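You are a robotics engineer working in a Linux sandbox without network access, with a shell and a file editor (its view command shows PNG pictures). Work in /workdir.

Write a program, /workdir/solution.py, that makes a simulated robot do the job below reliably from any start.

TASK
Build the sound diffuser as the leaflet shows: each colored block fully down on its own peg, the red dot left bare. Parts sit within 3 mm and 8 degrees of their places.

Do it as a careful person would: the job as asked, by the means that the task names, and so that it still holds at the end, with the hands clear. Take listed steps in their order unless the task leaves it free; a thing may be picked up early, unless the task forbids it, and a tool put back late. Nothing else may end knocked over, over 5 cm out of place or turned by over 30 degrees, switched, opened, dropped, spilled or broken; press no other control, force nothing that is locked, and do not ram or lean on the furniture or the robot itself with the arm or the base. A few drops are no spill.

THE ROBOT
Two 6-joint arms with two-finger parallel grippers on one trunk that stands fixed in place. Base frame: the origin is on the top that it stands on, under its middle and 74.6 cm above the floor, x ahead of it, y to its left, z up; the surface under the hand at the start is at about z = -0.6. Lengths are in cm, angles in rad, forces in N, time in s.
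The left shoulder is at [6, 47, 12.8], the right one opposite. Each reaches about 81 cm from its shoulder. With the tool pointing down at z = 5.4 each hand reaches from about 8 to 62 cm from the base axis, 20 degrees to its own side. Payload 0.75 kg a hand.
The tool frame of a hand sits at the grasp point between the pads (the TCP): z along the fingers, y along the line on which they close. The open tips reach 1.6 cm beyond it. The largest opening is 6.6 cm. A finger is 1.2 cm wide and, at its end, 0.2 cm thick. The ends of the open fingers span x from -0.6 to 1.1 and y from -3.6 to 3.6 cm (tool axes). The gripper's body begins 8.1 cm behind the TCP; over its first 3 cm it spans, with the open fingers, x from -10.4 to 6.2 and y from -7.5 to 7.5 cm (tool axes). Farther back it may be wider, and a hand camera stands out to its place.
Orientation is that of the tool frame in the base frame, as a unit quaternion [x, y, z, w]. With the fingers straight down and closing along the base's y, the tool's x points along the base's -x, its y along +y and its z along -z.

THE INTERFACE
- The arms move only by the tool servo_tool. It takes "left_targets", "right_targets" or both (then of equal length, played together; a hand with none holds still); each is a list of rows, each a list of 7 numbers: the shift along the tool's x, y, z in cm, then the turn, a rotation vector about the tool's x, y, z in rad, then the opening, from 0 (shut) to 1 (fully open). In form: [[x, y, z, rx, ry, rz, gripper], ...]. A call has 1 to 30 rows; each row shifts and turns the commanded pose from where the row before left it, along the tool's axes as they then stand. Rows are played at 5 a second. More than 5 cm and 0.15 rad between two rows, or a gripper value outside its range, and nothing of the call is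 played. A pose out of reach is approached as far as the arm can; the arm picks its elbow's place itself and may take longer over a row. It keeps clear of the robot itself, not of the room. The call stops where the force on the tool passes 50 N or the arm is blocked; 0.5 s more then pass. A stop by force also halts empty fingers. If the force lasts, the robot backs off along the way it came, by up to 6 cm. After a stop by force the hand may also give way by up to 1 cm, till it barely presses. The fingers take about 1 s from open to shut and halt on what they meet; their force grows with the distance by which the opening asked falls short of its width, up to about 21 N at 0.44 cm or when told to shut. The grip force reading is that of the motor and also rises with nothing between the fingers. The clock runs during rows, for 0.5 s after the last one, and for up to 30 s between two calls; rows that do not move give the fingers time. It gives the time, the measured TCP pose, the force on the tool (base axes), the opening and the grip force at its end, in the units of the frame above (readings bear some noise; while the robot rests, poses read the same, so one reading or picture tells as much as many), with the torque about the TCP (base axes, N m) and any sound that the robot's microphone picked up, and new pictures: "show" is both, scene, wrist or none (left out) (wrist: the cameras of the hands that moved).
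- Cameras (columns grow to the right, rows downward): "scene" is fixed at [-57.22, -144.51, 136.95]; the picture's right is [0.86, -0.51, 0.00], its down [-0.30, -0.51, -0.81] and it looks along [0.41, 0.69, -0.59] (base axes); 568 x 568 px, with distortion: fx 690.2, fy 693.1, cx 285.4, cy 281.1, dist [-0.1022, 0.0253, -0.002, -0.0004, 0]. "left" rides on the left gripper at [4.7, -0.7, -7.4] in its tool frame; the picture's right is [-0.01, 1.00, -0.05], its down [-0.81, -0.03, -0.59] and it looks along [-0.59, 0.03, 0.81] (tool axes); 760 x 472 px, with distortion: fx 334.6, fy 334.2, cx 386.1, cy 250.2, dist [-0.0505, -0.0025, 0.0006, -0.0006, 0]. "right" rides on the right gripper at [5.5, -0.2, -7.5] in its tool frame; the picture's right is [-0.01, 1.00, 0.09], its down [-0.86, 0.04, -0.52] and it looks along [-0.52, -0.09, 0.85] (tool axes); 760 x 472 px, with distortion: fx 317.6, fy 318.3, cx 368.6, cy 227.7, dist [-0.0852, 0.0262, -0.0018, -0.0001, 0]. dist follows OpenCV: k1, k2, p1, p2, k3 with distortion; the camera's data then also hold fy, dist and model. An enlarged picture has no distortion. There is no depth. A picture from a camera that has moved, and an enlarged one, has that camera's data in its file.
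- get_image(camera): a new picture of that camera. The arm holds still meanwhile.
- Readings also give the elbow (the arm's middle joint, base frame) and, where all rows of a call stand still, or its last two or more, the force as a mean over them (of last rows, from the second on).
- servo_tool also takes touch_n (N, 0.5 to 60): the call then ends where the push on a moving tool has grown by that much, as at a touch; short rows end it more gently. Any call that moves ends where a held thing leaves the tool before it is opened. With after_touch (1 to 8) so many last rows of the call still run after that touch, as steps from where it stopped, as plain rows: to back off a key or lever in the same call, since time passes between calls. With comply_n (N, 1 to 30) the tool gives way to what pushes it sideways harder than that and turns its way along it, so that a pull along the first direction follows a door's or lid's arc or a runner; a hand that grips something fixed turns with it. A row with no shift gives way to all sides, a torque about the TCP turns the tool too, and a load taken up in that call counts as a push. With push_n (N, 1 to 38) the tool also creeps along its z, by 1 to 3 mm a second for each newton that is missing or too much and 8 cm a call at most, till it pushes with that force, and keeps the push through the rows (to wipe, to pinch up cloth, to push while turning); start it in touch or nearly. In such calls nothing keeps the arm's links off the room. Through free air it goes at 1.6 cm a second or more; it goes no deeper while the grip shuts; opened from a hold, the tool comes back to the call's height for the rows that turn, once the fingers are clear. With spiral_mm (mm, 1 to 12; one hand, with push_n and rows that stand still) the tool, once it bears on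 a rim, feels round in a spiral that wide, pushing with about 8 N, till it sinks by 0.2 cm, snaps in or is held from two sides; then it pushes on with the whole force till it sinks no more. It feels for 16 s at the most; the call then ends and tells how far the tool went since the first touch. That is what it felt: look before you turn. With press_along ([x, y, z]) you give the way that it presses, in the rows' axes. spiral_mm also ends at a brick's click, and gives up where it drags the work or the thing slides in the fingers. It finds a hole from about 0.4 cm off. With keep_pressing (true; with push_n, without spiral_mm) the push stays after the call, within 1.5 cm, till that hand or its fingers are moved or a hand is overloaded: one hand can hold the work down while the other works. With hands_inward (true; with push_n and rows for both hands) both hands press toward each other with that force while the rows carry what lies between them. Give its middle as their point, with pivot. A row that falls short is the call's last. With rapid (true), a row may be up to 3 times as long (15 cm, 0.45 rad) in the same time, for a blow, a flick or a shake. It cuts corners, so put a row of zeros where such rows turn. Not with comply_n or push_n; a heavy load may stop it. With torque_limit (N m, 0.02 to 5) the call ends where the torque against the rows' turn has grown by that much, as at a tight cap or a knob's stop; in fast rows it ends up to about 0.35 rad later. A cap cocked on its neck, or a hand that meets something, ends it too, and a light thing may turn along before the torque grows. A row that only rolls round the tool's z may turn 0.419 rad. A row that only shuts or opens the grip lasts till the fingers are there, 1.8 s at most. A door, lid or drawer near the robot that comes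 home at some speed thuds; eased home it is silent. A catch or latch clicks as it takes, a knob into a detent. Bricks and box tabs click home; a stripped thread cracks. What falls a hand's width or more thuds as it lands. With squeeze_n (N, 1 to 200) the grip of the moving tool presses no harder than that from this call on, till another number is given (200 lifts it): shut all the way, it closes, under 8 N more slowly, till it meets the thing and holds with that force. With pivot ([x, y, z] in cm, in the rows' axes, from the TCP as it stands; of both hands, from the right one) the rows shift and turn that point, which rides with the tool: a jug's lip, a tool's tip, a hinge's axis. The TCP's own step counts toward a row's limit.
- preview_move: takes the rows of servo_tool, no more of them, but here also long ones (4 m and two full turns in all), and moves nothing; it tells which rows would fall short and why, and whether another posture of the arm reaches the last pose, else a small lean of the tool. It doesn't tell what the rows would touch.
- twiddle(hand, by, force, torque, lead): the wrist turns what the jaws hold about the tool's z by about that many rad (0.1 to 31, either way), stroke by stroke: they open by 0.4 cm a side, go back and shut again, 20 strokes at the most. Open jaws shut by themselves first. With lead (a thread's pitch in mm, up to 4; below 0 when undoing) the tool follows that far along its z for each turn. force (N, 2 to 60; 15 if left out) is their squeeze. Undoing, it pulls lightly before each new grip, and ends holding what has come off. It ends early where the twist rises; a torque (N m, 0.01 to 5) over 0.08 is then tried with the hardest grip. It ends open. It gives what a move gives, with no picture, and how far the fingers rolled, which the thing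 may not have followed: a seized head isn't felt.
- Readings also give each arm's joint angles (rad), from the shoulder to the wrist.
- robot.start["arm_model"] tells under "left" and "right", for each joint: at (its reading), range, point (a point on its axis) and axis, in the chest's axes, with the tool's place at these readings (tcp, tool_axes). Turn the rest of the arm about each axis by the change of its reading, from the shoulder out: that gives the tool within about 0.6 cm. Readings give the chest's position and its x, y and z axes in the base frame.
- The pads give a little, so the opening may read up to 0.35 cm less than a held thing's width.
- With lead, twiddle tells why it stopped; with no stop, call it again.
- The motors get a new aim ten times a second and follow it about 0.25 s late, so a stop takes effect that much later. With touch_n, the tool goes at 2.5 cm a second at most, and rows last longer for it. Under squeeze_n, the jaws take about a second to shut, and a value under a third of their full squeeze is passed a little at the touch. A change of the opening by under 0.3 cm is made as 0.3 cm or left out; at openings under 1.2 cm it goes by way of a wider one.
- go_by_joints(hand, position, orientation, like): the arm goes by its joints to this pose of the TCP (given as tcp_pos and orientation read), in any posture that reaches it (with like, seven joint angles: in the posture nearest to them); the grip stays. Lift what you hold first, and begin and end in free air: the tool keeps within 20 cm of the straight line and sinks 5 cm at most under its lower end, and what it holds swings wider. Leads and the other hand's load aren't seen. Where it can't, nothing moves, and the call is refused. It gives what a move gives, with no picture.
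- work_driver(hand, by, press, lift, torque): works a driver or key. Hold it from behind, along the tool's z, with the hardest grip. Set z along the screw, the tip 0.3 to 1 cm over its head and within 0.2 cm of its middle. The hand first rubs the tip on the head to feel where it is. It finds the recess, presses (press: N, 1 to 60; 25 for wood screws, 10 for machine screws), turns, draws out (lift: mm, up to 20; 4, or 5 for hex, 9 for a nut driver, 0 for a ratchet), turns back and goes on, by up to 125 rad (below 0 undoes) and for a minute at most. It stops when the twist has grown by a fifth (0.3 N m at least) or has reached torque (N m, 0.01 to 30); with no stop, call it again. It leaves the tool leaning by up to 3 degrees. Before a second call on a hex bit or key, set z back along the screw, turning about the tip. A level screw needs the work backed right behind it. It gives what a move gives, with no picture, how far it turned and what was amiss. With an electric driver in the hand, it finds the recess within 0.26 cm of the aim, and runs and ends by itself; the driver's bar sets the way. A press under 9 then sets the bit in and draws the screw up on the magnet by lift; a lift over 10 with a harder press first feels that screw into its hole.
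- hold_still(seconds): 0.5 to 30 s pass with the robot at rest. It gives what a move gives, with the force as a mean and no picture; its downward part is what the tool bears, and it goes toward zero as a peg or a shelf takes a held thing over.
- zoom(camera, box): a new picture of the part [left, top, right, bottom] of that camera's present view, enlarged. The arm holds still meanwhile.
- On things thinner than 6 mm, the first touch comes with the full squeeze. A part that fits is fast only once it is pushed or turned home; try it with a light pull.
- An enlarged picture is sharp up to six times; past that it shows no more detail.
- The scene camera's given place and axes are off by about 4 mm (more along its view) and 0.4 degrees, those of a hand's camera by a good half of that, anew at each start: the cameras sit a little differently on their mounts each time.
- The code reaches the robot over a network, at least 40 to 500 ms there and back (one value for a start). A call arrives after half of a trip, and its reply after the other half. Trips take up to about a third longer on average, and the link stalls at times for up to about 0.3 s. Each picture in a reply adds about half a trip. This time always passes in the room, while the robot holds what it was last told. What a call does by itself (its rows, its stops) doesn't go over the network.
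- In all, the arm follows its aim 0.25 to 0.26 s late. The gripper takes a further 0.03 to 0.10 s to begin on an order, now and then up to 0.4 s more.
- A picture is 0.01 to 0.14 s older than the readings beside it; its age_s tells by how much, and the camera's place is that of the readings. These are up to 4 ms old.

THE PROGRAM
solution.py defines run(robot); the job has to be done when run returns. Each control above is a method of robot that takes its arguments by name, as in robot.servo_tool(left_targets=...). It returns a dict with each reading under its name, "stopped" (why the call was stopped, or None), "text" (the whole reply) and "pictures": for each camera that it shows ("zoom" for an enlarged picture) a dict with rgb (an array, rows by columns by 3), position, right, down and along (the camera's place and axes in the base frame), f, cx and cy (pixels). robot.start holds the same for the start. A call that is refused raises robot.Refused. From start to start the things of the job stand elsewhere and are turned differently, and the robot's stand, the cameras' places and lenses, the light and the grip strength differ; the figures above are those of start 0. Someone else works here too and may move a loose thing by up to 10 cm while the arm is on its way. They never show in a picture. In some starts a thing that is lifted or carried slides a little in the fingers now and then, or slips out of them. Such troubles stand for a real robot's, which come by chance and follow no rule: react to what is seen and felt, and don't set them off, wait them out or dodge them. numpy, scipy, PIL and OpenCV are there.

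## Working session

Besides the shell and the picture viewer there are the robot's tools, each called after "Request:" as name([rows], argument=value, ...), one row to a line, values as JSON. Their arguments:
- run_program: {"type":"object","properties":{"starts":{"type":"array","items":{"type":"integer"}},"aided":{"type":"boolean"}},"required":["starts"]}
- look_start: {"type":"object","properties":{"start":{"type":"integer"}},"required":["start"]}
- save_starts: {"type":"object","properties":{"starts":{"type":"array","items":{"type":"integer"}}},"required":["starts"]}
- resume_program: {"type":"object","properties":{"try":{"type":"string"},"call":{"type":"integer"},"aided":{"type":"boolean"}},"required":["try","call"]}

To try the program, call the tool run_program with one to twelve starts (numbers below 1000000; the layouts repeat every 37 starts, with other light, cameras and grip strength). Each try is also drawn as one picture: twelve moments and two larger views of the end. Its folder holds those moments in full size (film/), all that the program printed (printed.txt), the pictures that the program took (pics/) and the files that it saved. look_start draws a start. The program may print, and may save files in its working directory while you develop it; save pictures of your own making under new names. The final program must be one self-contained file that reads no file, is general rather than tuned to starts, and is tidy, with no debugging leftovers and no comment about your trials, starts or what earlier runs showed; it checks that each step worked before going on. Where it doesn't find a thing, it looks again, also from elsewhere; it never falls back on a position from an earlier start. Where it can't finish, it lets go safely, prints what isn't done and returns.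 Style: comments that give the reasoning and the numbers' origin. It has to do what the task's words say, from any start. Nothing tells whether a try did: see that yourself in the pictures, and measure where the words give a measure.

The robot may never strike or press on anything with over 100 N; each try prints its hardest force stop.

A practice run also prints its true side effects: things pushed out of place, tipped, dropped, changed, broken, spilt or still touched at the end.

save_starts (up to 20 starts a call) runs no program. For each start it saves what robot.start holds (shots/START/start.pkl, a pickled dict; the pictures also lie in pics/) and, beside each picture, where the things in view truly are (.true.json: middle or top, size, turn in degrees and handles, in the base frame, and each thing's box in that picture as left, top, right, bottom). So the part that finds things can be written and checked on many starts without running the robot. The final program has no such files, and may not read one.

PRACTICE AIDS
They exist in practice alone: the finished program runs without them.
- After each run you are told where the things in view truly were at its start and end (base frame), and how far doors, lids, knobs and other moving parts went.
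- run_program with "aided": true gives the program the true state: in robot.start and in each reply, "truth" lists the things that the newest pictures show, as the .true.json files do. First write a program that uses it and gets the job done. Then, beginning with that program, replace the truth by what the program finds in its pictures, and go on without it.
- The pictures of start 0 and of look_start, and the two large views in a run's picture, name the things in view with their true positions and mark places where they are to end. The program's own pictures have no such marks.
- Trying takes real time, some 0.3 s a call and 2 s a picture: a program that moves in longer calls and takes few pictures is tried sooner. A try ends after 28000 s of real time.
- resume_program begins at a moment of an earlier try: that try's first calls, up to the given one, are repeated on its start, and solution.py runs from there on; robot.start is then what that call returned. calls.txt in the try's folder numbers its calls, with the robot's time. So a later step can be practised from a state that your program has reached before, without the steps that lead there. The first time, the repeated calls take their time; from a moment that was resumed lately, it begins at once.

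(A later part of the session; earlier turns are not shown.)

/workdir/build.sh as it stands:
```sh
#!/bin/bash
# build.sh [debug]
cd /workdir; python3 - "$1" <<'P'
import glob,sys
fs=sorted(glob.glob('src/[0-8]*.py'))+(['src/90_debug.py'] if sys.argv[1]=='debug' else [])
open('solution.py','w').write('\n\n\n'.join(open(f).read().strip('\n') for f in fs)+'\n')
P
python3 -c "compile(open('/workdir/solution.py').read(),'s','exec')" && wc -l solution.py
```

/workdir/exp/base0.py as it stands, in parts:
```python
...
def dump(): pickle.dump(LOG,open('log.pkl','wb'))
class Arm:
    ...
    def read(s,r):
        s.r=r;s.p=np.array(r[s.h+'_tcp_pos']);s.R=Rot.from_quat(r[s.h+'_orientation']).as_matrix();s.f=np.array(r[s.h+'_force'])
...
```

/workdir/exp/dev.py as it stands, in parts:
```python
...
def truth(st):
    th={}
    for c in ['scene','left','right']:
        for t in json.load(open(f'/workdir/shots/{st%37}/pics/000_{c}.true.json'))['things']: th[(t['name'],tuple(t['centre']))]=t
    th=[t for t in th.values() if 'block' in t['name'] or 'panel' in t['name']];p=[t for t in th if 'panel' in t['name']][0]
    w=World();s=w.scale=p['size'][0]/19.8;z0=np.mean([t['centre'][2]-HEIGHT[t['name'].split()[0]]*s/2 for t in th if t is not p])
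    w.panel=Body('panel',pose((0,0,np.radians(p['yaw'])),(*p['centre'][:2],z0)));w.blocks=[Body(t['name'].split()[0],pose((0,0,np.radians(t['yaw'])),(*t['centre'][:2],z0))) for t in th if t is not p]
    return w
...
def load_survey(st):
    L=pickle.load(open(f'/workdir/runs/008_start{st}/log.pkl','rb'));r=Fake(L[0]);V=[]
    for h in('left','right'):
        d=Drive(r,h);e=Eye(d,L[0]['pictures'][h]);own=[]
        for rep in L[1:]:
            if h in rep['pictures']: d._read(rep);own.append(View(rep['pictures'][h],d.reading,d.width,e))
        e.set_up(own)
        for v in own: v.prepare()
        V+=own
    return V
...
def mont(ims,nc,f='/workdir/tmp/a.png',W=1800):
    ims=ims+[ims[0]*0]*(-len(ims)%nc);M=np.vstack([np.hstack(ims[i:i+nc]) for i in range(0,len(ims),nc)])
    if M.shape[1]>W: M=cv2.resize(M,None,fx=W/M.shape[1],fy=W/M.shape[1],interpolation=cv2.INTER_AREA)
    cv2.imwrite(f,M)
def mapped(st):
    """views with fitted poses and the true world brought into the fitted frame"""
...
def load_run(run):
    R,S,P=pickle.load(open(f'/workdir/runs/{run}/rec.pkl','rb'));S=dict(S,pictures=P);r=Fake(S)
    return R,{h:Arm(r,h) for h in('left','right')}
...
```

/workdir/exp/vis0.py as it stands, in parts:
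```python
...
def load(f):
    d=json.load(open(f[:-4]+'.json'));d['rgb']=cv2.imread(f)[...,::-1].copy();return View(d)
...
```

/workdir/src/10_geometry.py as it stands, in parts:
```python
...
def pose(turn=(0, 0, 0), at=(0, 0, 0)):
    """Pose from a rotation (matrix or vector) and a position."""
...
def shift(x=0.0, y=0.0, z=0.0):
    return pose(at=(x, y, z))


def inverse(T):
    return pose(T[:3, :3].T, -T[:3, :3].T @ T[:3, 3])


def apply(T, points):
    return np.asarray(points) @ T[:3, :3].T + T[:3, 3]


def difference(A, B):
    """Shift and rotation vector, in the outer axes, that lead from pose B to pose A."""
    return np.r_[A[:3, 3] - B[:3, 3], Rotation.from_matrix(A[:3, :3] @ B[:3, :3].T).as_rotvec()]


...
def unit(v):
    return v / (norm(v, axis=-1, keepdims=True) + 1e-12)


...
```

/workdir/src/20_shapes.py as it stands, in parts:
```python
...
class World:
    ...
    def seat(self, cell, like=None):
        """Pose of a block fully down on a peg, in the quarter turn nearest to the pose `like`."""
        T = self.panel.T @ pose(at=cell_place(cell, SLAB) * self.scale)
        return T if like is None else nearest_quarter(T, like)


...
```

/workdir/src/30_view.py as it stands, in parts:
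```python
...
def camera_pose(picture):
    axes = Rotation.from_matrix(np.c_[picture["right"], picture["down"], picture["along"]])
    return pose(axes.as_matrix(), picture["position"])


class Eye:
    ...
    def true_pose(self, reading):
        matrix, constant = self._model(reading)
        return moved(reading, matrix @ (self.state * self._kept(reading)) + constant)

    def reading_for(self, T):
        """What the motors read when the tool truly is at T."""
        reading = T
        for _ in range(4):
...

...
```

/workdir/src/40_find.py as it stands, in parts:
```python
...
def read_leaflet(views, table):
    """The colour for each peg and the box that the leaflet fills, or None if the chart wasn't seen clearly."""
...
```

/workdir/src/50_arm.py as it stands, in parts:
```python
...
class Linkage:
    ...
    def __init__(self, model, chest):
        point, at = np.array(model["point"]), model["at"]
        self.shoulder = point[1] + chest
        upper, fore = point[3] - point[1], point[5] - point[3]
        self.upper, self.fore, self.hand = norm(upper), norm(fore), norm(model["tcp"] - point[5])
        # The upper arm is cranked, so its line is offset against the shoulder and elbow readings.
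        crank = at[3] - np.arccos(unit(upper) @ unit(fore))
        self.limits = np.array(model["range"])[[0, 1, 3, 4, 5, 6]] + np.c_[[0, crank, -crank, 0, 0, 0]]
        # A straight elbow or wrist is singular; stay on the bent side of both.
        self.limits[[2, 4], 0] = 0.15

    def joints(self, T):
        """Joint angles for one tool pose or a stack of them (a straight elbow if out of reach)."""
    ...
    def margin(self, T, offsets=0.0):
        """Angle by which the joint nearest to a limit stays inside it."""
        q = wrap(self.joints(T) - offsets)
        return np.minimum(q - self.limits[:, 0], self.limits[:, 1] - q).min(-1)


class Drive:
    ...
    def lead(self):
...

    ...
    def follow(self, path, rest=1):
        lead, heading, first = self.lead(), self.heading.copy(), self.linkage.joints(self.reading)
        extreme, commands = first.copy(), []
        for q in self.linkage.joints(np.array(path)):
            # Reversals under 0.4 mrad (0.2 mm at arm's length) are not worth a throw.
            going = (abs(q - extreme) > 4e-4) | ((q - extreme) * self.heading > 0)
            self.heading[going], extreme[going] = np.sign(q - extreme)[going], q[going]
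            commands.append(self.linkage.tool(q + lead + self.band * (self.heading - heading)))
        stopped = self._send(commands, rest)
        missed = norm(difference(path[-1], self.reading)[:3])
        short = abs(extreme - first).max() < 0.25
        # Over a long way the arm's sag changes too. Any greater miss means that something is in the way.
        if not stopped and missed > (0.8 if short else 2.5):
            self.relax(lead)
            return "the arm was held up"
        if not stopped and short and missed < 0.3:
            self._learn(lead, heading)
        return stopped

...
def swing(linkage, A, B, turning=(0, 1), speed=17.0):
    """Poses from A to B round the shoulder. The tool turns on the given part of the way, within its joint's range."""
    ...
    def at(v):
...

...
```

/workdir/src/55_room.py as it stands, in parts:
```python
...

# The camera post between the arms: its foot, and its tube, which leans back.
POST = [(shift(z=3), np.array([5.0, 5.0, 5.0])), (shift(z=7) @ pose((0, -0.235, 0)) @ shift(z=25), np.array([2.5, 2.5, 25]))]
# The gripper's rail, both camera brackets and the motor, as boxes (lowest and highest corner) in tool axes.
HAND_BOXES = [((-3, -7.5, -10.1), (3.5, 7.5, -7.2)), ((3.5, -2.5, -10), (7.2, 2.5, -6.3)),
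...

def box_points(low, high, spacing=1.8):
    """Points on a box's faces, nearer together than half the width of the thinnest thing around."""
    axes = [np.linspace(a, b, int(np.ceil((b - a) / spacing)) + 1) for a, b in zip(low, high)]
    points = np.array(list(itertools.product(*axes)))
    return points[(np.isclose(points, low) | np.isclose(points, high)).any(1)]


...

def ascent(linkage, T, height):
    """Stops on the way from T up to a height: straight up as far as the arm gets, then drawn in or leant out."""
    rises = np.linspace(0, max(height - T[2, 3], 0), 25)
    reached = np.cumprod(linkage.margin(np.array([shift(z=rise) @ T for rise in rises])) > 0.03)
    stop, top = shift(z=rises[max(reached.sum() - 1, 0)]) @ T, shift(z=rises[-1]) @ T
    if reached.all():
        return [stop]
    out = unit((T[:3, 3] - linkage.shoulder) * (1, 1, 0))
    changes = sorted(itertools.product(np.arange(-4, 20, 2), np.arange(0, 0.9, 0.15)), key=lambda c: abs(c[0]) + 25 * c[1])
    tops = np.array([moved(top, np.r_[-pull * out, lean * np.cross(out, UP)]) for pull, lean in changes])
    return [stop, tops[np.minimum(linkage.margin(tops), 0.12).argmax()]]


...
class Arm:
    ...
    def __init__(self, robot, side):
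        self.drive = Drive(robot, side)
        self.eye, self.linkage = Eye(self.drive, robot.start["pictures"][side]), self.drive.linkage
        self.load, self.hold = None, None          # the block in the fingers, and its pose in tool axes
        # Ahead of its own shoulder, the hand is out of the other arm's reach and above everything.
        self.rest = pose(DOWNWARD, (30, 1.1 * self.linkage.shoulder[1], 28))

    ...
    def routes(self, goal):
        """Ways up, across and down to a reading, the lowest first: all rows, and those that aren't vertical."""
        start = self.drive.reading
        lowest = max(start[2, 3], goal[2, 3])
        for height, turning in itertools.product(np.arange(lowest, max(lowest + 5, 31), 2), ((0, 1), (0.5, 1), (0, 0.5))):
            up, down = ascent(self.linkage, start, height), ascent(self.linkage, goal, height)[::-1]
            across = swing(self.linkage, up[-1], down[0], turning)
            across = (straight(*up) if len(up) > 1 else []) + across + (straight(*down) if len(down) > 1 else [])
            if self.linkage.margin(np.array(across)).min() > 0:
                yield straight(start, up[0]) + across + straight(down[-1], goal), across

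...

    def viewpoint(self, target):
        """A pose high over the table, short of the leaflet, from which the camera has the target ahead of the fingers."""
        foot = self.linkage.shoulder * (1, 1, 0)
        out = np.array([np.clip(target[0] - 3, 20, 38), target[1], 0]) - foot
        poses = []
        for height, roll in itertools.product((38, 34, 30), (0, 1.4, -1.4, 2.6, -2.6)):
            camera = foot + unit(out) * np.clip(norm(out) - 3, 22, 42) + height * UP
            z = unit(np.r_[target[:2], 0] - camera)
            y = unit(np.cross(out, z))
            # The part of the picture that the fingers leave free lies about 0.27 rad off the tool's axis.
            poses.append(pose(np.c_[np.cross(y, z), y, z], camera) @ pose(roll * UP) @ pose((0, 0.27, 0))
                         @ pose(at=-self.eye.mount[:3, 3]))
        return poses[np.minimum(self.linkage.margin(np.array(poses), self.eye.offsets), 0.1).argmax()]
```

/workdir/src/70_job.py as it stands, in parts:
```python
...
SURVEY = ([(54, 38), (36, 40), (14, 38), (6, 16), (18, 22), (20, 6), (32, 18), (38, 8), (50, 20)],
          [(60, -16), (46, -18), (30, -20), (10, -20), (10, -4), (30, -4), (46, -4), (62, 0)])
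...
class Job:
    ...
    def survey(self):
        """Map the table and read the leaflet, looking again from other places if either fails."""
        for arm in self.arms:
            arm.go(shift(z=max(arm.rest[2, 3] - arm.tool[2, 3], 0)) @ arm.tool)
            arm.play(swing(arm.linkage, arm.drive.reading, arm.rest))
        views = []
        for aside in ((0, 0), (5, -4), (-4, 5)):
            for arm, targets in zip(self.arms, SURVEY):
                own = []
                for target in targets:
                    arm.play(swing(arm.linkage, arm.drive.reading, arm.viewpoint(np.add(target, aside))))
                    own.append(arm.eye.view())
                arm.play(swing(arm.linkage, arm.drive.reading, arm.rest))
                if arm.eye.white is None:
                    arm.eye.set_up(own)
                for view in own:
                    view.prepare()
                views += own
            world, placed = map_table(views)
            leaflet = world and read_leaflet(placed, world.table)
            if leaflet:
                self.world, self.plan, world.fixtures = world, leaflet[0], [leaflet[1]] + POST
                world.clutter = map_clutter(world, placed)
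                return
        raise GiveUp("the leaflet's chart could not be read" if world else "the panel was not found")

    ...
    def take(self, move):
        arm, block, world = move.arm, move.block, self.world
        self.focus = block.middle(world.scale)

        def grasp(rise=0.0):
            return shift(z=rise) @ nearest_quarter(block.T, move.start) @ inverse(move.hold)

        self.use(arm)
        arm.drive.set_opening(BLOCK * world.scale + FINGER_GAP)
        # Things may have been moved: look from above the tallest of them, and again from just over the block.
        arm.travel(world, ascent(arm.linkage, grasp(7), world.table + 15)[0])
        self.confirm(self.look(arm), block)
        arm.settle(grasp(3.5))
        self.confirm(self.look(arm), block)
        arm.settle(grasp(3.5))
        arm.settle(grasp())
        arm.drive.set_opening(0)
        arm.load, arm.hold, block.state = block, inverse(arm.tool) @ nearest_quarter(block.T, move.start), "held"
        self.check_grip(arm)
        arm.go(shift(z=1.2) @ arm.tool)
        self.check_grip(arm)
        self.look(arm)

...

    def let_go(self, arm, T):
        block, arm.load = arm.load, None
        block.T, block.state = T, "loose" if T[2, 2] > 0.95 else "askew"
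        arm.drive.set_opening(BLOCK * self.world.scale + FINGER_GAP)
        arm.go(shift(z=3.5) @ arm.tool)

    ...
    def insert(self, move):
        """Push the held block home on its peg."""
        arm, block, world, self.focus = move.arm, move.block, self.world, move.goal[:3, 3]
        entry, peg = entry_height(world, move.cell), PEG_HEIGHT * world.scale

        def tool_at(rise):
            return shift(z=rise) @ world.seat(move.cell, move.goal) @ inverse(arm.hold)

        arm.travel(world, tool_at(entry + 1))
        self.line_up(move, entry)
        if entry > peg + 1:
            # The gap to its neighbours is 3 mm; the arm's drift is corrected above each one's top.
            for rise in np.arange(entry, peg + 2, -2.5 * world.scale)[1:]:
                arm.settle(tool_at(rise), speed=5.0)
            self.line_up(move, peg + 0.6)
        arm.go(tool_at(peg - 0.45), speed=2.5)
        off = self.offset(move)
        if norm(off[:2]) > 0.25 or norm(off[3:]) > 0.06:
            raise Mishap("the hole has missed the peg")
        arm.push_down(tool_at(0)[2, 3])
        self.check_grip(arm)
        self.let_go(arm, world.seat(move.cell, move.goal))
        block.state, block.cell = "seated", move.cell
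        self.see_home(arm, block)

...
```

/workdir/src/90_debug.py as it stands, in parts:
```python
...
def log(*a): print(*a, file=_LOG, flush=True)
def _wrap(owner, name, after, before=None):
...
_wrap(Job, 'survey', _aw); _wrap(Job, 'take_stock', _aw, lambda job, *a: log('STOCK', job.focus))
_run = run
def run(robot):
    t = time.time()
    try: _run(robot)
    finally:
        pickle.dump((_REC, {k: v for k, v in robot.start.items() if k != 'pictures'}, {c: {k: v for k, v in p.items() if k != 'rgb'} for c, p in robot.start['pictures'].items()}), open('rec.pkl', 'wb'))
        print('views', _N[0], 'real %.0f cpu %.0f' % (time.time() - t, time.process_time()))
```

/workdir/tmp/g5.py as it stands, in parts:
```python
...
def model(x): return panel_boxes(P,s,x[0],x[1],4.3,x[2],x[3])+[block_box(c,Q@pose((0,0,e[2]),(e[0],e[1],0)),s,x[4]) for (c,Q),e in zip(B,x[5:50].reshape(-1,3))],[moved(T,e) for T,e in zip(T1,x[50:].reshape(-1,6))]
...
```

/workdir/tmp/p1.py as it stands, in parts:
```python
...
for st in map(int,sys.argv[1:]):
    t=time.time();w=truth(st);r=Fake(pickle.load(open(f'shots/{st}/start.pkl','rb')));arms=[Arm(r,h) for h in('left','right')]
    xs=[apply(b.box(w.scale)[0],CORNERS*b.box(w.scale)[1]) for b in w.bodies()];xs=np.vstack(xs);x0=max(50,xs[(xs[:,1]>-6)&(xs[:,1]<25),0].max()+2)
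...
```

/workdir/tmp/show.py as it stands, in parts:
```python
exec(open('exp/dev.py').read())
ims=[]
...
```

View /workdir/tmp/a.png

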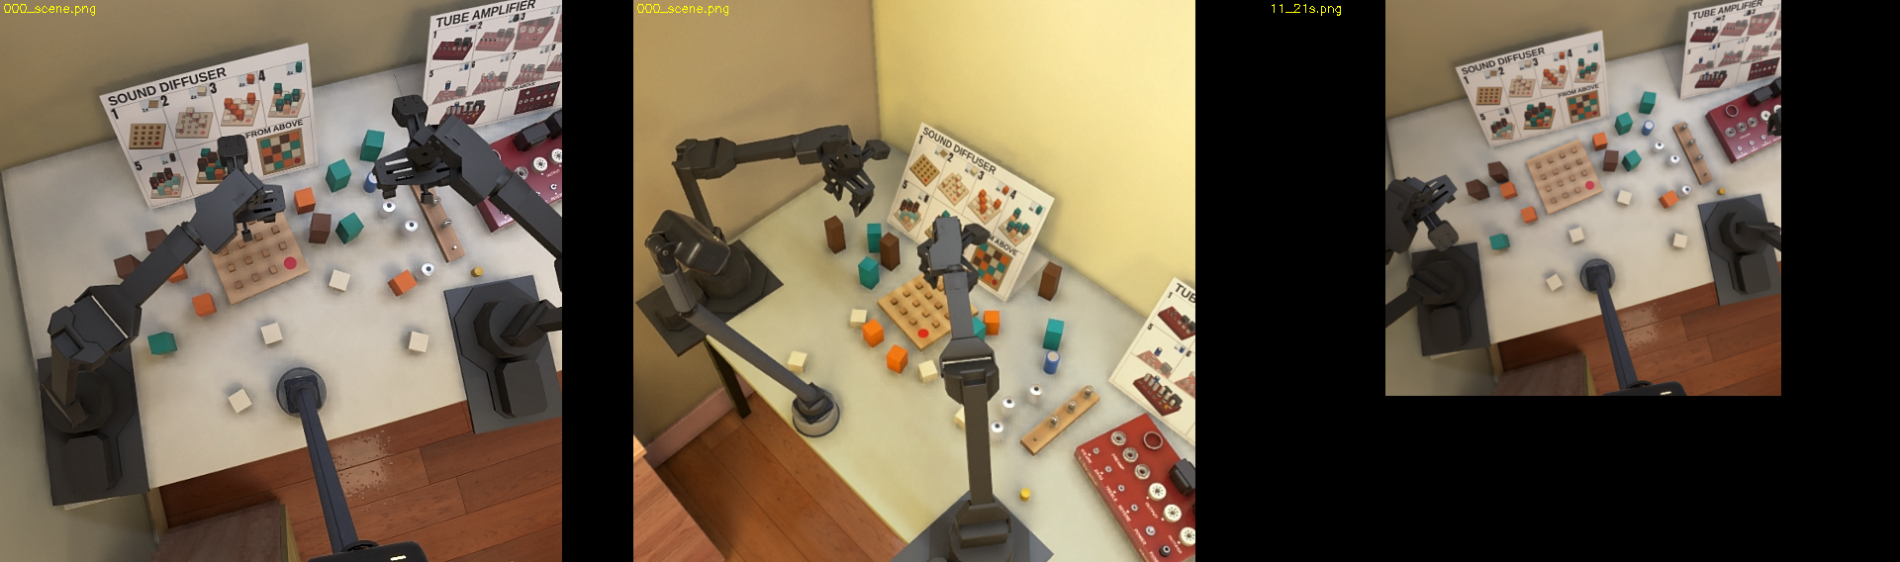

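```bash
cd /workdir && python3 - <<'P'
exec(open('exp/dev.py').read())
P=np.array([[b.T[:3,3] for b in truth(s).blocks][i] for s in range(37) for i in range(len(truth(s).blocks))])
print(P.min(0),P.max(0)); print(np.sort(P[:,1])[-12:])
for sh in ((6,47),(6,-47)): print(np.sort(norm(P[:,:2]-sh,axis=1))[:6])
# rectified top views of the left table edge
ims=[]
for st in range(37):
    S=pickle.load(open(f'shots/{st}/start.pkl','rb'));p=S['pictures']['scene']
    X,Y=np.meshgrid(np.arange(95,10,-.5),np.arange(80,40,-.5),indexing='ij')
    q=apply(inverse(camera_pose(p)),np.stack([X,Y,0*X-.5],-1)).reshape(-1,3)
    K=np.array([[p['f'],0,p['cx']],[0,p.get('fy',p['f']),p['cy']],[0,0,1]])
    px=cv2.projectPoints(q,np.zeros(3),np.zeros(3),K,np.array(p.get('dist',np.zeros(5)),float))[0].reshape(*X.shape,2).astype(np.float32)
    im=cv2.remap(np.asarray(p['rgb'])[...,::-1],px,None,cv2.INTER_LINEAR)
    im[::6,int((80-57)*2)]=(0,0,255); im[:,-2:]=255
    cv2.putText(im,str(st),(2,14),0,.5,(0,255,255),1);ims.append(im)
mont(ims,19)
P
```

```text
[  0.6  -27.9   -0.95] [65.5  49.7   0.02]
[42.6 42.9 43.  43.  43.1 43.5 44.  44.7 45.4 46.4 48.5 49.7]
[13.62 14.24 14.39 15.64 15.7  15.94]
[19.9  22.4  22.66 24.88 25.98 27.02]
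```

View /workdir/tmp/a.png

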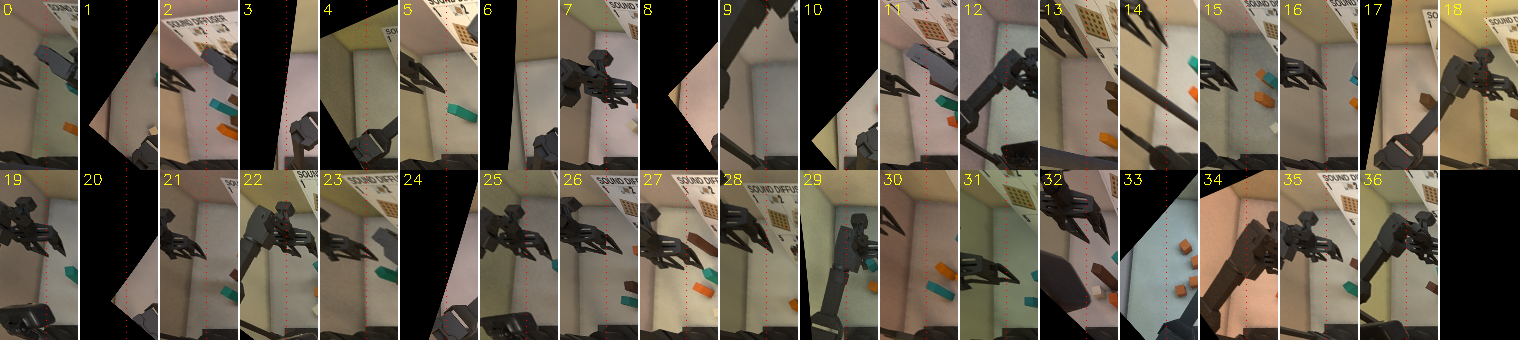

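```bash
cd /workdir && cat > tmp/w1.py <<'P'
exec(open('exp/dev.py').read())
for st in map(int,sys.argv[1:]):
    w,V=mapped(st);plan,(T,h)=read_leaflet(V,w.table)
    top=apply(T,[(-h[0],h[1],h[2]),(h[0],h[1],h[2])])
    print(st,top.round(1).tolist(),'max block x',max(b.T[0,3] for b in w.blocks).round(1),flush=True)
P
cat tmp/par.sh; tmp/par.sh tmp/w1.py "4 5 6 9" "17 18 21 33"; cat tmp/p1.py
```

```text
#!/bin/bash
# usage: par.sh script "args1" "args2"
export OMP_NUM_THREADS=1 OPENBLAS_NUM_THREADS=1; cd /workdir
python3 $1 $2 > tmp/o1 2>&1 &  python3 $1 $3 > tmp/o2 2>&1; wait; cat tmp/o1 tmp/o2
4 [[65.1, 37.9, 27.3], [70.1, -7.2, 27.4]] max block x 56.6
5 [[64.3, 33.8, 24.7], [69.3, -6.6, 24.8]] max block x 50.4
6 [[62.3, 30.5, 25.4], [66.8, -11.4, 25.2]] max block x 52.8
9 [[59.6, 30.9, 24.5], [59.1, -9.9, 24.5]] max block x 50.2
17 [[68.2, 38.7, 28.1], [68.0, -7.2, 28.2]] max block x 44.9
18 [[66.0, 36.5, 26.6], [70.3, -6.3, 26.5]] max block x 65.1
21 [[72.8, 26.7, 24.8], [68.8, -14.3, 24.9]] max block x 53.6
33 [[75.1, 38.7, 28.6], [71.3, -7.1, 28.4]] max block x 54.7
exec(open('exp/dev.py').read())
PLAN=dict(zip(PEG_CELLS,[{'C':'cream','O':'orange','T':'teal','B':'brown'}[c] for c in 'CBOTTOBCOTCBCTO']))
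for st in map(int,sys.argv[1:]):
    t=time.time();w=truth(st);r=Fake(pickle.load(open(f'shots/{st}/start.pkl','rb')));arms=[Arm(r,h) for h in('left','right')]
    xs=[apply(b.box(w.scale)[0],CORNERS*b.box(w.scale)[1]) for b in w.bodies()];xs=np.vstack(xs);x0=max(50,xs[(xs[:,1]>-6)&(xs[:,1]<25),0].max()+2)
    w.fixtures=[(pose((0,np.pi/6,0),(x0,10,0))@shift(8,0,16),np.array([8,17,16]))]+POST;w.clutter=np.full((5,5,5),9.)
    o=[]
    for colour in HEIGHT:
        for n in range(12):
            bl=[b for b in w.in_state('loose') if b.kind==colour];cells=[c for c in PLAN if PLAN[c]==colour and c not in [b.cell for b in w.blocks]]
            if not bl: break
            m=next_move(w,arms,bl,cells)
            if not m.arm: o.append('STUCK');break
            a=m.arm;a.play=lambda rows,a=a:setattr(a.drive,'reading',rows[-1]);a.drive.width=5.3
            try:
                a.travel(w,shift(z=3.5)@m.start@inverse(m.hold));a.drive.reading=m.start@inverse(m.hold);a.load,a.hold=m.block,m.hold;a.drive.width=4
                a.travel(w,shift(z=entry_height(w,m.cell) if m.cell else 1)@m.goal@inverse(m.hold))
            except Mishap: o.append('NOWAY')
            a.load=None;a.drive.reading=shift(z=3.5)@m.goal@inverse(m.hold)
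            m.block.T=m.goal
            if m.cell: m.block.state,m.block.cell='seated',m.cell
            lean=np.degrees(np.arctan2(m.hold[0,2],-m.hold[2,2]))
            if m.cost>3 or not m.cell or lean<-1: o.append('%s%s%.0f%s(%.0f)'%(a.drive.side[0].upper(),m.block.kind[0],lean,'' if m.cell else '*' if m.block.kind==colour else '!',m.cost))
    print(st,len(w.blocks),'%.0fs'%(time.time()-t),*o)
```

```bash
cd /workdir && python3 - <<'P'
import re
def sub(f,a,b):
    s=open(f).read(); assert s.count(a)==1,(f,a,s.count(a)); open(f,'w').write(s.replace(a,b))
sub('src/50_arm.py','''        crank = at[3] - np.arccos(unit(upper) @ unit(fore))
        self.limits = np.array(model["range"])[[0, 1, 3, 4, 5, 6]] + np.c_[[0, crank, -crank, 0, 0, 0]]
        # A straight elbow or wrist is singular; stay on the bent side of both.
        self.limits[[2, 4], 0] = 0.15
''','''        self.crank = at[3] - np.arccos(unit(upper) @ unit(fore))
        self.limits = np.array(model["range"])[[0, 1, 3, 4, 5, 6]] + self.crank * np.c_[[0, 1, -1, 0, 0, 0]]
        # The upper arm stays over its own base plate. A straight elbow or wrist is singular, so both stay bent.
        self.limits[[1, 2, 4], 0] = -0.35, 0.15, 0.15
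''')
sub('src/50_arm.py','''        return np.minimum(q - self.limits[:, 0], self.limits[:, 1] - q).min(-1)
''','''        # The plate is narrow, and a wall may stand beside it: outwards, the crank may lean 0.17 rad (5 cm) at most.
        sideways = 0.17 - (q[..., 1] - self.crank) * np.sin(q[..., 0]) * np.sign(self.shoulder[1])
        return np.minimum(np.minimum(q - self.limits[:, 0], self.limits[:, 1] - q).min(-1), sideways)
''')
sub('src/50_arm.py','missed > (0.8 if short else 2.5)','missed > (1.6 if short else 2.8)')
sub('src/55_room.py','''# The camera post between the arms: its foot, and its tube, which leans back.
POST = [(shift(z=3), np.array([5.0, 5.0, 5.0])), (shift(z=7) @ pose((0, -0.235, 0)) @ shift(z=25), np.array([2.5, 2.5, 25]))]
''','''# The camera post between the arms (its foot, and its tube, which leans back) and the arms' turrets.
STANDS = [(shift(z=3), np.array([5.0, 5.0, 5.0])),
          (shift(z=7) @ pose((0, -0.235, 0)) @ shift(z=25), np.array([2.5, 2.5, 25])),
          *((shift(6, y, 7), np.array([6.0, 6.0, 8.0])) for y in (47, -47))]
''')
sub('src/55_room.py','''def box_points(''','''def walls(world, leaflet):
    """Where walls may stand: right behind the leaflet and the blocks, and 2 cm beside the arms' base plates."""
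    back = max([apply(leaflet[0], np.array([way, 1, 1]) * leaflet[1])[0] for way in (-1, 1)]
               + [block.T[0, 3] + 5 for block in world.blocks])
    return [(shift(x, y), np.full(3, 100.0)) for x, y in ((back + 100, 0), (0, 159), (0, -159))]


def box_points(''')
sub('src/55_room.py','''def ascent(linkage, T, height):
    """Stops on the way from T up''','''def ascent(linkage, T, height):
    """Stops on the way from the reading T up''')
sub('src/55_room.py','(30, 1.1 * self.linkage.shoulder[1], 28)','(31, 0.96 * self.linkage.shoulder[1], 28)')
sub('src/55_room.py','''        lowest = max(start[2, 3], goal[2, 3])
''','''        lowest, least = max(start[2, 3], goal[2, 3]), min(*self.linkage.margin(np.array([start, goal])), 0.02) - 0.02
''')
sub('src/55_room.py','if self.linkage.margin(np.array(across)).min() > 0:','if self.linkage.margin(np.array(across)).min() > least:')
sub('src/55_room.py','np.clip(norm(out) - 3, 22, 42)','np.clip(norm(out) - 3, 24, 42)')
sub('src/55_room.py','''    def viewpoint(self''','''    def above(self, T, height):
        """The pose straight over T at that height, or as near to it as the arm gets."""
        return self.eye.true_pose(ascent(self.linkage, self.eye.reading_for(T), height)[0])

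    def viewpoint(self''')
sub('src/70_job.py','ascent(arm.linkage, grasp(7), world.table + 15)[0]','arm.above(grasp(3.5), max(grasp(7)[2, 3], world.table + 15))')
sub('src/70_job.py','''                self.world, self.plan, world.fixtures = world, leaflet[0], [leaflet[1]] + POST
''','''                self.world, (self.plan, sheet) = world, leaflet
                world.fixtures = [sheet] + STANDS + walls(world, sheet)
''')
sub('src/70_job.py','''    def let_go(self, arm, T):
        block, arm.load = arm.load, None
        block.T, block.state = T, "loose" if T[2, 2] > 0.95 else "askew"
''','''    def let_go(self, arm, T, cell=None):
        block, arm.load = arm.load, None
        block.T, block.cell, block.state = T, cell, "seated" if cell else "loose" if T[2, 2] > 0.95 else "askew"
''')
sub('src/70_job.py','''        self.let_go(arm, world.seat(move.cell, move.goal))
        block.state, block.cell = "seated", move.cell
''','''        self.let_go(arm, world.seat(move.cell, move.goal), move.cell)
''')
sub('src/90_debug.py','''_run = run
''','''_F = []
def _afollow(r, b, d, path, rest=1):
    miss = difference(d.reading, path[-1]); _F.append((d.side, b[0], path[-1], d.reading, b[1], d.lead(), len(path), d.reply[d.side + '_force'], b[2], d.grip, r))
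    if r or norm(miss[:3]) > 1.2: log('  miss', miss * _K, 'way', difference(path[-1], b[0])[:3], r or '')
_wrap(Drive, 'follow', _afollow, lambda d, path, rest=1: (d.reading, d.lead(), d.reply[d.side + '_force']))
_TRUTH = {}
class _Tap:
    def __init__(s, robot): s._r = robot
    def __getattr__(s, n): return getattr(s._r, n)
    def get_image(s, **k):
        r = s._r.get_image(**k); _TRUTH[_N[0]] = r.get('truth'); return r
    def servo_tool(s, **k):
        r = s._r.servo_tool(**k)
        for l in r['text'].splitlines():
            if any(w in l.lower() for w in ('sound', 'thud', 'heard', 'short', 'left the')): log('  >>', l[:200])
        return r
_run = run
''')
sub('src/90_debug.py','try: _run(robot)','try: _run(_Tap(robot))')
sub('src/90_debug.py',"        print('views'","        pickle.dump((_F, _TRUTH), open('more.pkl', 'wb'))\n        print('views'")
sub('tmp/p1.py','+POST;','+STANDS+[(shift(x,y),np.full(3,100.)) for x,y in ((max(x0+14,max(b.T[0,3] for b in w.blocks)+5)+100,0),(0,159),(0,-159))];')
P
cat > tmp/sub.py <<'P'
def sub(f,a,b):
    f='/workdir/src/'+[x for x in __import__('os').listdir('/workdir/src') if x.startswith(str(f))][0]
    s=open(f).read(); assert s.count(a)==1,(f,a,s.count(a)); open(f,'w').write(s.replace(a,b))
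P
./build.sh debug; python3 - <<'P'
exec(open('/workdir/exp/dev.py').read())
R,A=load_run('012_start6')
for side,T in zip(('left','right'),SURVEY):
    a=A[side];prev=a.rest
    for t in T[:4]:
        v=a.viewpoint(t);print(side,t,v[:3,3],a.linkage.joints(v),a.linkage.margin(np.array(swing(a.linkage,prev,v))).min());prev=v
P
tmp/par.sh tmp/p1.py "$(seq 0 18)" "$(seq 19 36)"
```

```text
1862 solution.py
left (54, 38) [41.06 38.06 32.1 ] [-0.32  0.13  1.16  0.12  1.68 -0.01] 0.12903620763035006
left (36, 40) [34.01 40.12 30.58] [-0.25  0.07  1.27  0.02  1.93  0.  ] 0.13711793362873106
left (14, 38) [25.2  37.06 26.22] [-0.27  0.01  1.56 -0.25  2.05 -1.19] 0.11993588521782736
left (6, 16) [14.19 16.52 31.3 ] [-1.26  0.16  1.14 -0.07  1.95  1.29] 0.08546566807699932
right (60, -16) [ 41.99 -15.6   31.82] [ 0.88  0.6   0.55 -0.41  1.83 -0.06] 0.11634435093289983
right (46, -18) [ 39.98 -17.67  30.31] [ 0.77  0.66  0.46 -0.16  2.06 -0.03] 0.13421564647834483
right (30, -20) [ 27.93 -19.63  29.82] [ 0.93  0.29  1.02 -0.06  1.97  0.  ] 0.16449373927854438
right (10, -20) [ 17.98 -19.58  29.5 ] [ 1.03  0.21  1.18  0.23  2.07 -0.02] 0.12818221225057425
0 15 8s Lc20(4)
1 15 13s Rb30*(1)
2 15 10s Rt10*(1)
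3 15 10s Rc20(5)
4 15 10s Lc20(4) Rb30*(0)
5 15 8s Lo0(4)
6 15 9s Rc30*(2) Ro10(4)
7 15 9s Lt50(3) Rb10*(1)
8 15 9s Ro30(4)
9 15 9s Lo10(3)
10 15 7s Lc30(3) NOWAY Rc40(4)
11 15 9s Rb30*(1)
12 15 7s Rb10*(0)
13 15 6s Lc40(5) Lt50(5)
14 15 6s Rt-10(1)
15 15 7s Rt30(4)
16 15 8s Lc20(3) Rb10*(0)
17 15 10s Lc30(4) Rt10*(0) Rt10*(1)
18 15 9s Rt20(4)
19 15 11s Rb10*(1)
20 15 8s Rt30(5) Rb20*(1)
21 15 9s Lc0(5) Rt10*(0)
22 15 8s Lc10(3) Rt30(4)
23 15 9s Lb30(5)
24 15 10s Rc20(4) Ro30(6) Rb10*(1)
25 15 7s Rb10*(0)
26 15 11s Lc30(4) Rt10*(1) Rb10*(1)
27 15 9s Lc10(3) NOWAY Lc50*(9) Rt10*(1) Lb20(5)
28 15 9s Lc40(4) Lc20(5) Rb10*(3)
29 15 9s Rt30(3) Rb10*(0)
30 15 7s
31 14 6s Lo20(3)
32 15 11s Ro10*(0) Rb10*(0)
33 15 7s Lc30(3) Lt30(4)
34 15 6s Rt0*(1)
35 15 5s Rt-30(5)
36 15 8s Lc-40(8) Rb20*(1)
```

```bash
cd /workdir && python3 - <<'P'
exec(open('tmp/sub.py').read())
sub(55,'np.arange(-4, 20, 2)','np.arange(-12, 20, 2)')
P
./build.sh debug; tmp/par.sh tmp/p1.py 10 27; python3 - <<'P'
exec(open('/workdir/exp/dev.py').read())
for s in (10,27,36): print([b.T[:2,3].round(1).tolist() for b in truth(s).blocks if b.kind=='cream'])
P
```

```text
1862 solution.py
10 15 8s Lc30(3) Rc40(4)
27 15 8s Lc10(3) Lc50*(9) Rt10*(1) Lb20(5)
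[[13.2, 18.3], [12.2, -20.7], [13.1, -8.2], [10.7, 33.4]]
[[11.4, 32.0], [13.0, 3.0], [19.6, 12.7], [22.9, 37.7]]
[[17.9, 12.7], [22.6, -11.9], [32.9, -6.4], [25.3, 33.4]]
```

Request:
run_program(starts=[1,4,6,18], aided=true)

```text
start 1: the program crashed; ended at 1036 s after 652 calls; force stops 0; side effects: none; picture: runs/013_start1/film.png
truly, at the start (base frame, cm): diffuser panel middle [33.9, 9.9, 0.8], turned 172.0 degrees; cream block middle [27.5, 24.4, 0.9], turned -154.0 degrees; cream block middle [15.5, -13.3, 0.9], turned 145.0 degrees; cream block middle [27.9, -13.3, 0.9], turned -48.0 degrees; cream block middle [29.0, 42.6, 0.9], turned 118.0 degrees; orange block middle [40.5, -5.0, 2.0], turned 1.0 degrees; orange block middle [33.6, -17.3, 2.0], turned 54.0 degrees; orange block middle [31.9, -7.8, 2.0], turned -85.0 degrees; orange block middle [19.2, 14.4, 2.0], turned -7.0 degrees; teal block middle [50.7, 3.2, 3.2], turned -18.0 degrees; teal block middle [49.2, 26.1, 3.2], turned -52.0 degrees; teal block middle [53.6, 39.4, 3.2], turned -87.0 degrees; teal block middle [42.6, 32.8, 3.2], turned -7.0 degrees; brown block middle [48.3, -7.1, 4.4], turned 121.0 degrees; brown block middle [54.7, -21.1, 4.4], turned -62.0 degrees; brown block middle [39.0, 23.7, 4.4], turned -91.0 degrees
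truly, at the end (base frame, cm): diffuser panel middle [33.7, 10.0, 0.8], turned 172.0 degrees; cream block middle [31.4, 8.3, 2.8], turned 82.0 degrees; cream block middle [28.0, 12.8, 2.8], turned 82.0 degrees; cream block middle [34.9, 3.7, 2.8], turned -8.0 degrees; cream block middle [40.6, 15.1, 2.8], turned 171.0 degrees; orange block middle [39.5, 7.1, 4.0], turned 82.0 degrees; orange block middle [26.9, 4.8, 4.0], turned 172.0 degrees; orange block middle [36.0, 11.7, 4.0], turned -8.0 degrees; orange block middle [32.5, 16.3, 4.1], turned 172.0 degrees; teal block middle [38.9, 3.2, 5.2], turned -98.0 degrees; teal block middle [36.6, 15.7, 5.2], turned 82.0 degrees; teal block middle [32.0, 12.3, 5.2], turned -97.0 degrees; teal block middle [27.5, 8.8, 5.2], turned -8.0 degrees; brown block middle [37.7, -5.3, 1.1], turned 62.0 degrees; brown block middle [30.9, 4.0, 6.4], turned -98.0 degrees; brown block middle [40.0, 11.1, 6.3], turned 82.0 degrees
Looking again: stopped in row 7 (right hand): the held thing left the tool; the commanded pose is now the measured one
Looking again: the arm was held up
Looking again: no clear way
Looking again: no clear way
Looking again: no clear way
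Looking again: no clear way
views 134 real 945 cpu 56
Traceback (most recent call last):
  File "solution.py", line 1858, in run
    try: _run(_Tap(robot))
         ~~~~^^^^^^^^^^^^^
  File "solution.py", line 1779, in run
    job.use(None)
    ~~~~~~~^^^^^^
  File "solution.py", line 1619, in use
    other.travel(self.world, other.rest)
    ~~~~~~~~~~~~^^^^^^^^^^^^^^^^^^^^^^^^
  File "solution.py", line 1352, in travel
    raise Mishap("no clear way")
<run_path>.Mishap: no clear way

start 4: the program ran to its end; ended at 1171 s after 453 calls; force stops 1, the hardest at 50 N; side effects: block cream is still touched; picture: runs/013_start4/film.png
truly, at the start (base frame, cm): diffuser panel middle [36.0, 7.6, 0.9], turned -80.0 degrees; cream block middle [13.7, 10.7, 1.0], turned -139.0 degrees; cream block middle [30.9, -21.1, 1.0], turned 170.0 degrees; cream block middle [23.5, -7.7, 1.0], turned -61.0 degrees; cream block middle [16.8, 26.2, 1.0], turned -8.0 degrees; orange block middle [43.1, 31.6, 2.2], turned -37.0 degrees; orange block middle [36.8, -24.4, 2.2], turned 79.0 degrees; orange block middle [32.7, -10.9, 2.2], turned -84.0 degrees; orange block middle [17.8, 33.1, 2.2], turned 153.0 degrees; teal block middle [41.1, -9.1, 3.5], turned -122.0 degrees; teal block middle [38.4, -16.9, 3.5], turned -84.0 degrees; teal block middle [27.7, 23.1, 3.5], turned -87.0 degrees; teal block middle [36.5, 31.6, 3.5], turned -108.0 degrees; brown block middle [36.9, 22.2, 4.7], turned -94.0 degrees; brown block middle [56.7, -22.9, 4.7], turned 14.0 degrees; brown block middle [45.9, -20.2, 4.7], turned -132.0 degrees
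truly, at the end (base frame, cm): diffuser panel middle [35.4, 11.7, 0.9], turned -95.0 degrees; cream block middle [32.7, 5.5, 3.1], turned -95.0 degrees; cream block middle [30.7, 45.2, 26.4], turned 0.0 degrees; cream block middle [29.5, 18.7, 3.1], turned 174.0 degrees; cream block middle [42.1, 13.4, 3.1], turned -95.0 degrees; orange block middle [43.1, 31.6, 2.2], turned -37.0 degrees; orange block middle [36.8, -24.4, 2.2], turned 79.0 degrees; orange block middle [32.7, -10.9, 2.2], turned -84.0 degrees; orange block middle [17.8, 33.1, 2.2], turned 153.0 degrees; teal block middle [41.1, -9.1, 3.5], turned -122.0 degrees; teal block middle [38.4, -16.9, 3.5], turned -84.0 degrees; teal block middle [27.9, 24.4, 3.5], turned -95.0 degrees; teal block middle [36.5, 31.6, 3.5], turned -108.0 degrees; brown block middle [37.1, 23.6, 4.7], turned -95.0 degrees; brown block middle [56.7, -22.9, 4.7], turned 14.0 degrees; brown block middle [45.9, -20.2, 4.7], turned -132.0 degrees
Looking again: the hole has missed the peg
Looking again: the block has not stayed on its peg
Looking again: stopped in row 2 (right hand): the force on the tool passed its limit at 50 N (the readings are from after the stop); the commanded pose is now the measured one
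Looking again: the panel part is not where it was
Looking again: the panel part is not where it was
Looking again: the panel part is not where it was
views 157 real 1132 cpu 252

start 6: the program crashed; ended at 855 s after 532 calls; force stops 2, the hardest at 54 N; side effects: block teal is still touched; picture: runs/013_start6/film.png
truly, at the start (base frame, cm): diffuser panel middle [32.7, 4.3, 0.8], turned -87.0 degrees; cream block middle [13.6, 5.2, 0.9], turned -172.0 degrees; cream block middle [6.4, -27.1, 0.9], turned 157.0 degrees; cream block middle [22.8, -12.5, 0.9], turned 62.0 degrees; cream block middle [0.6, 13.4, 0.9], turned 111.0 degrees; orange block middle [21.6, 17.9, 2.2], turned -78.0 degrees; orange block middle [34.1, -23.3, 2.2], turned 172.0 degrees; orange block middle [42.5, -9.0, 2.2], turned -94.0 degrees; orange block middle [33.6, 26.3, 2.2], turned -90.0 degrees; teal block middle [53.1, -22.7, 3.4], turned 142.0 degrees; teal block middle [28.6, -15.0, 3.4], turned -94.0 degrees; teal block middle [44.3, -20.6, 3.4], turned -76.0 degrees; teal block middle [27.3, 26.5, 3.4], turned 98.0 degrees; brown block middle [36.1, 19.5, 4.7], turned -64.0 degrees; brown block middle [17.0, 35.0, 4.7], turned -164.0 degrees; brown block middle [36.1, -11.2, 4.7], turned 119.0 degrees
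truly, at the end (base frame, cm): diffuser panel middle [32.7, 4.3, 0.8], turned -87.0 degrees; cream block middle [25.9, 10.4, 3.0], turned 93.0 degrees; cream block middle [30.8, -2.2, 3.0], turned -87.0 degrees; cream block middle [34.9, 2.2, 3.0], turned 93.0 degrees; cream block middle [39.0, 6.8, 3.0], turned 93.0 degrees; orange block middle [34.5, 10.9, 4.3], turned 93.0 degrees; orange block middle [39.3, -1.8, 4.3], turned -87.0 degrees; orange block middle [26.3, 1.8, 4.3], turned -177.0 degrees; orange block middle [30.4, 6.4, 4.3], turned -177.0 degrees; teal block middle [53.1, -22.7, 3.4], turned 142.0 degrees; teal block middle [37.4, -45.0, 20.5], turned 90.0 degrees; teal block middle [35.1, -2.1, 5.5], turned -88.0 degrees; teal block middle [38.6, 11.1, 5.6], turned 3.0 degrees; brown block middle [36.1, 19.5, 4.7], turned -64.0 degrees; brown block middle [17.0, 35.0, 4.7], turned -164.0 degrees; brown block middle [36.1, -11.2, 4.7], turned 119.0 degrees
Looking again: the panel part is not where it was
Looking again: the arm was held up
Looking again: the arm was held up
Looking again: the arm was held up
Looking again: the arm was held up
Looking again: the arm was held up
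views 107 real 737 cpu 43
Traceback (most recent call last):
  File "solution.py", line 1858, in run
    try: _run(_Tap(robot))
         ~~~~^^^^^^^^^^^^^
  File "solution.py", line 1779, in run
    job.use(None)
    ~~~~~~~^^^^^^
  File "solution.py", line 1619, in use
    other.travel(self.world, other.rest)
    ~~~~~~~~~~~~^^^^^^^^^^^^^^^^^^^^^^^^
  File "solution.py", line 1353, in travel
    self.play(min(options, key=lambda option: option[0])[1])
    ~~~~~~~~~^^^^^^^^^^^^^^^^^^^^^^^^^^^^^^^^^^^^^^^^^^^^^^^
  File "solution.py", line 1299, in play
    raise Mishap(stopped)
<run_path>.Mishap: the arm was held up

start 18: the program ran to its end; ended at 723 s after 318 calls; force stops 3, the hardest at 50 N; side effects: block cream is still touched; picture: runs/013_start18/film.png
truly, at the start (base frame, cm): diffuser panel middle [39.0, 4.9, 1.4], turned -94.0 degrees; cream block middle [23.8, 13.4, 1.5], turned -48.0 degrees; cream block middle [24.5, -24.0, 1.5], turned -173.0 degrees; cream block middle [26.2, -9.3, 1.5], turned -113.0 degrees; cream block middle [5.1, 13.5, 1.5], turned 124.0 degrees; orange block middle [23.2, 7.1, 2.6], turned 176.0 degrees; orange block middle [32.7, -19.4, 2.6], turned 15.0 degrees; orange block middle [22.7, -2.4, 2.6], turned -72.0 degrees; orange block middle [46.7, -10.0, 2.6], turned 137.0 degrees; teal block middle [42.7, 29.8, 3.8], turned -39.0 degrees; teal block middle [54.6, -23.2, 3.8], turned 124.0 degrees; teal block middle [40.7, -10.2, 3.8], turned -1.0 degrees; teal block middle [33.9, 21.5, 3.8], turned 103.0 degrees; brown block middle [42.0, 22.6, 5.0], turned -82.0 degrees; brown block middle [65.5, -12.2, 5.0], turned 105.0 degrees; brown block middle [35.0, 37.0, 5.0], turned -98.0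 degrees
truly, at the end (base frame, cm): diffuser panel middle [39.0, 4.9, 1.4], turned -94.0 degrees; cream block middle [40.8, 2.8, 3.4], turned 85.0 degrees; cream block middle [33.5, 11.3, 3.4], turned -4.0 degrees; cream block middle [36.5, -1.0, 3.4], turned 176.0 degrees; cream block middle [29.9, 45.3, 27.9], turned -90.0 degrees; orange block middle [23.2, 7.1, 2.6], turned 176.0 degrees; orange block middle [32.7, -19.4, 2.6], turned 15.0 degrees; orange block middle [22.7, -2.4, 2.6], turned -72.0 degrees; orange block middle [46.7, -10.0, 2.6], turned 137.0 degrees; teal block middle [42.7, 29.8, 3.8], turned -39.0 degrees; teal block middle [54.6, -23.2, 3.8], turned 124.0 degrees; teal block middle [40.7, -10.2, 3.8], turned -1.0 degrees; teal block middle [33.9, 21.5, 3.8], turned 103.0 degrees; brown block middle [42.0, 22.6, 5.0], turned -82.0 degrees; brown block middle [65.5, -12.2, 5.0], turned 105.0 degrees; brown block middle [35.0, 37.0, 5.0], turned -98.0 degrees
Looking again: the block has not stayed on its peg
Looking again: stopped in row 3 (left hand): the force on the tool passed its limit at 50 N (the readings are from after the stop); the commanded pose is now the measured one
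Looking again: stopped in row 5 (left hand): the force on the tool passed its limit at 50 N (the readings are from after the stop); the commanded pose is now the measured one
Not finished: no cream block can be got to its peg
views 96 real 699 cpu 124
```

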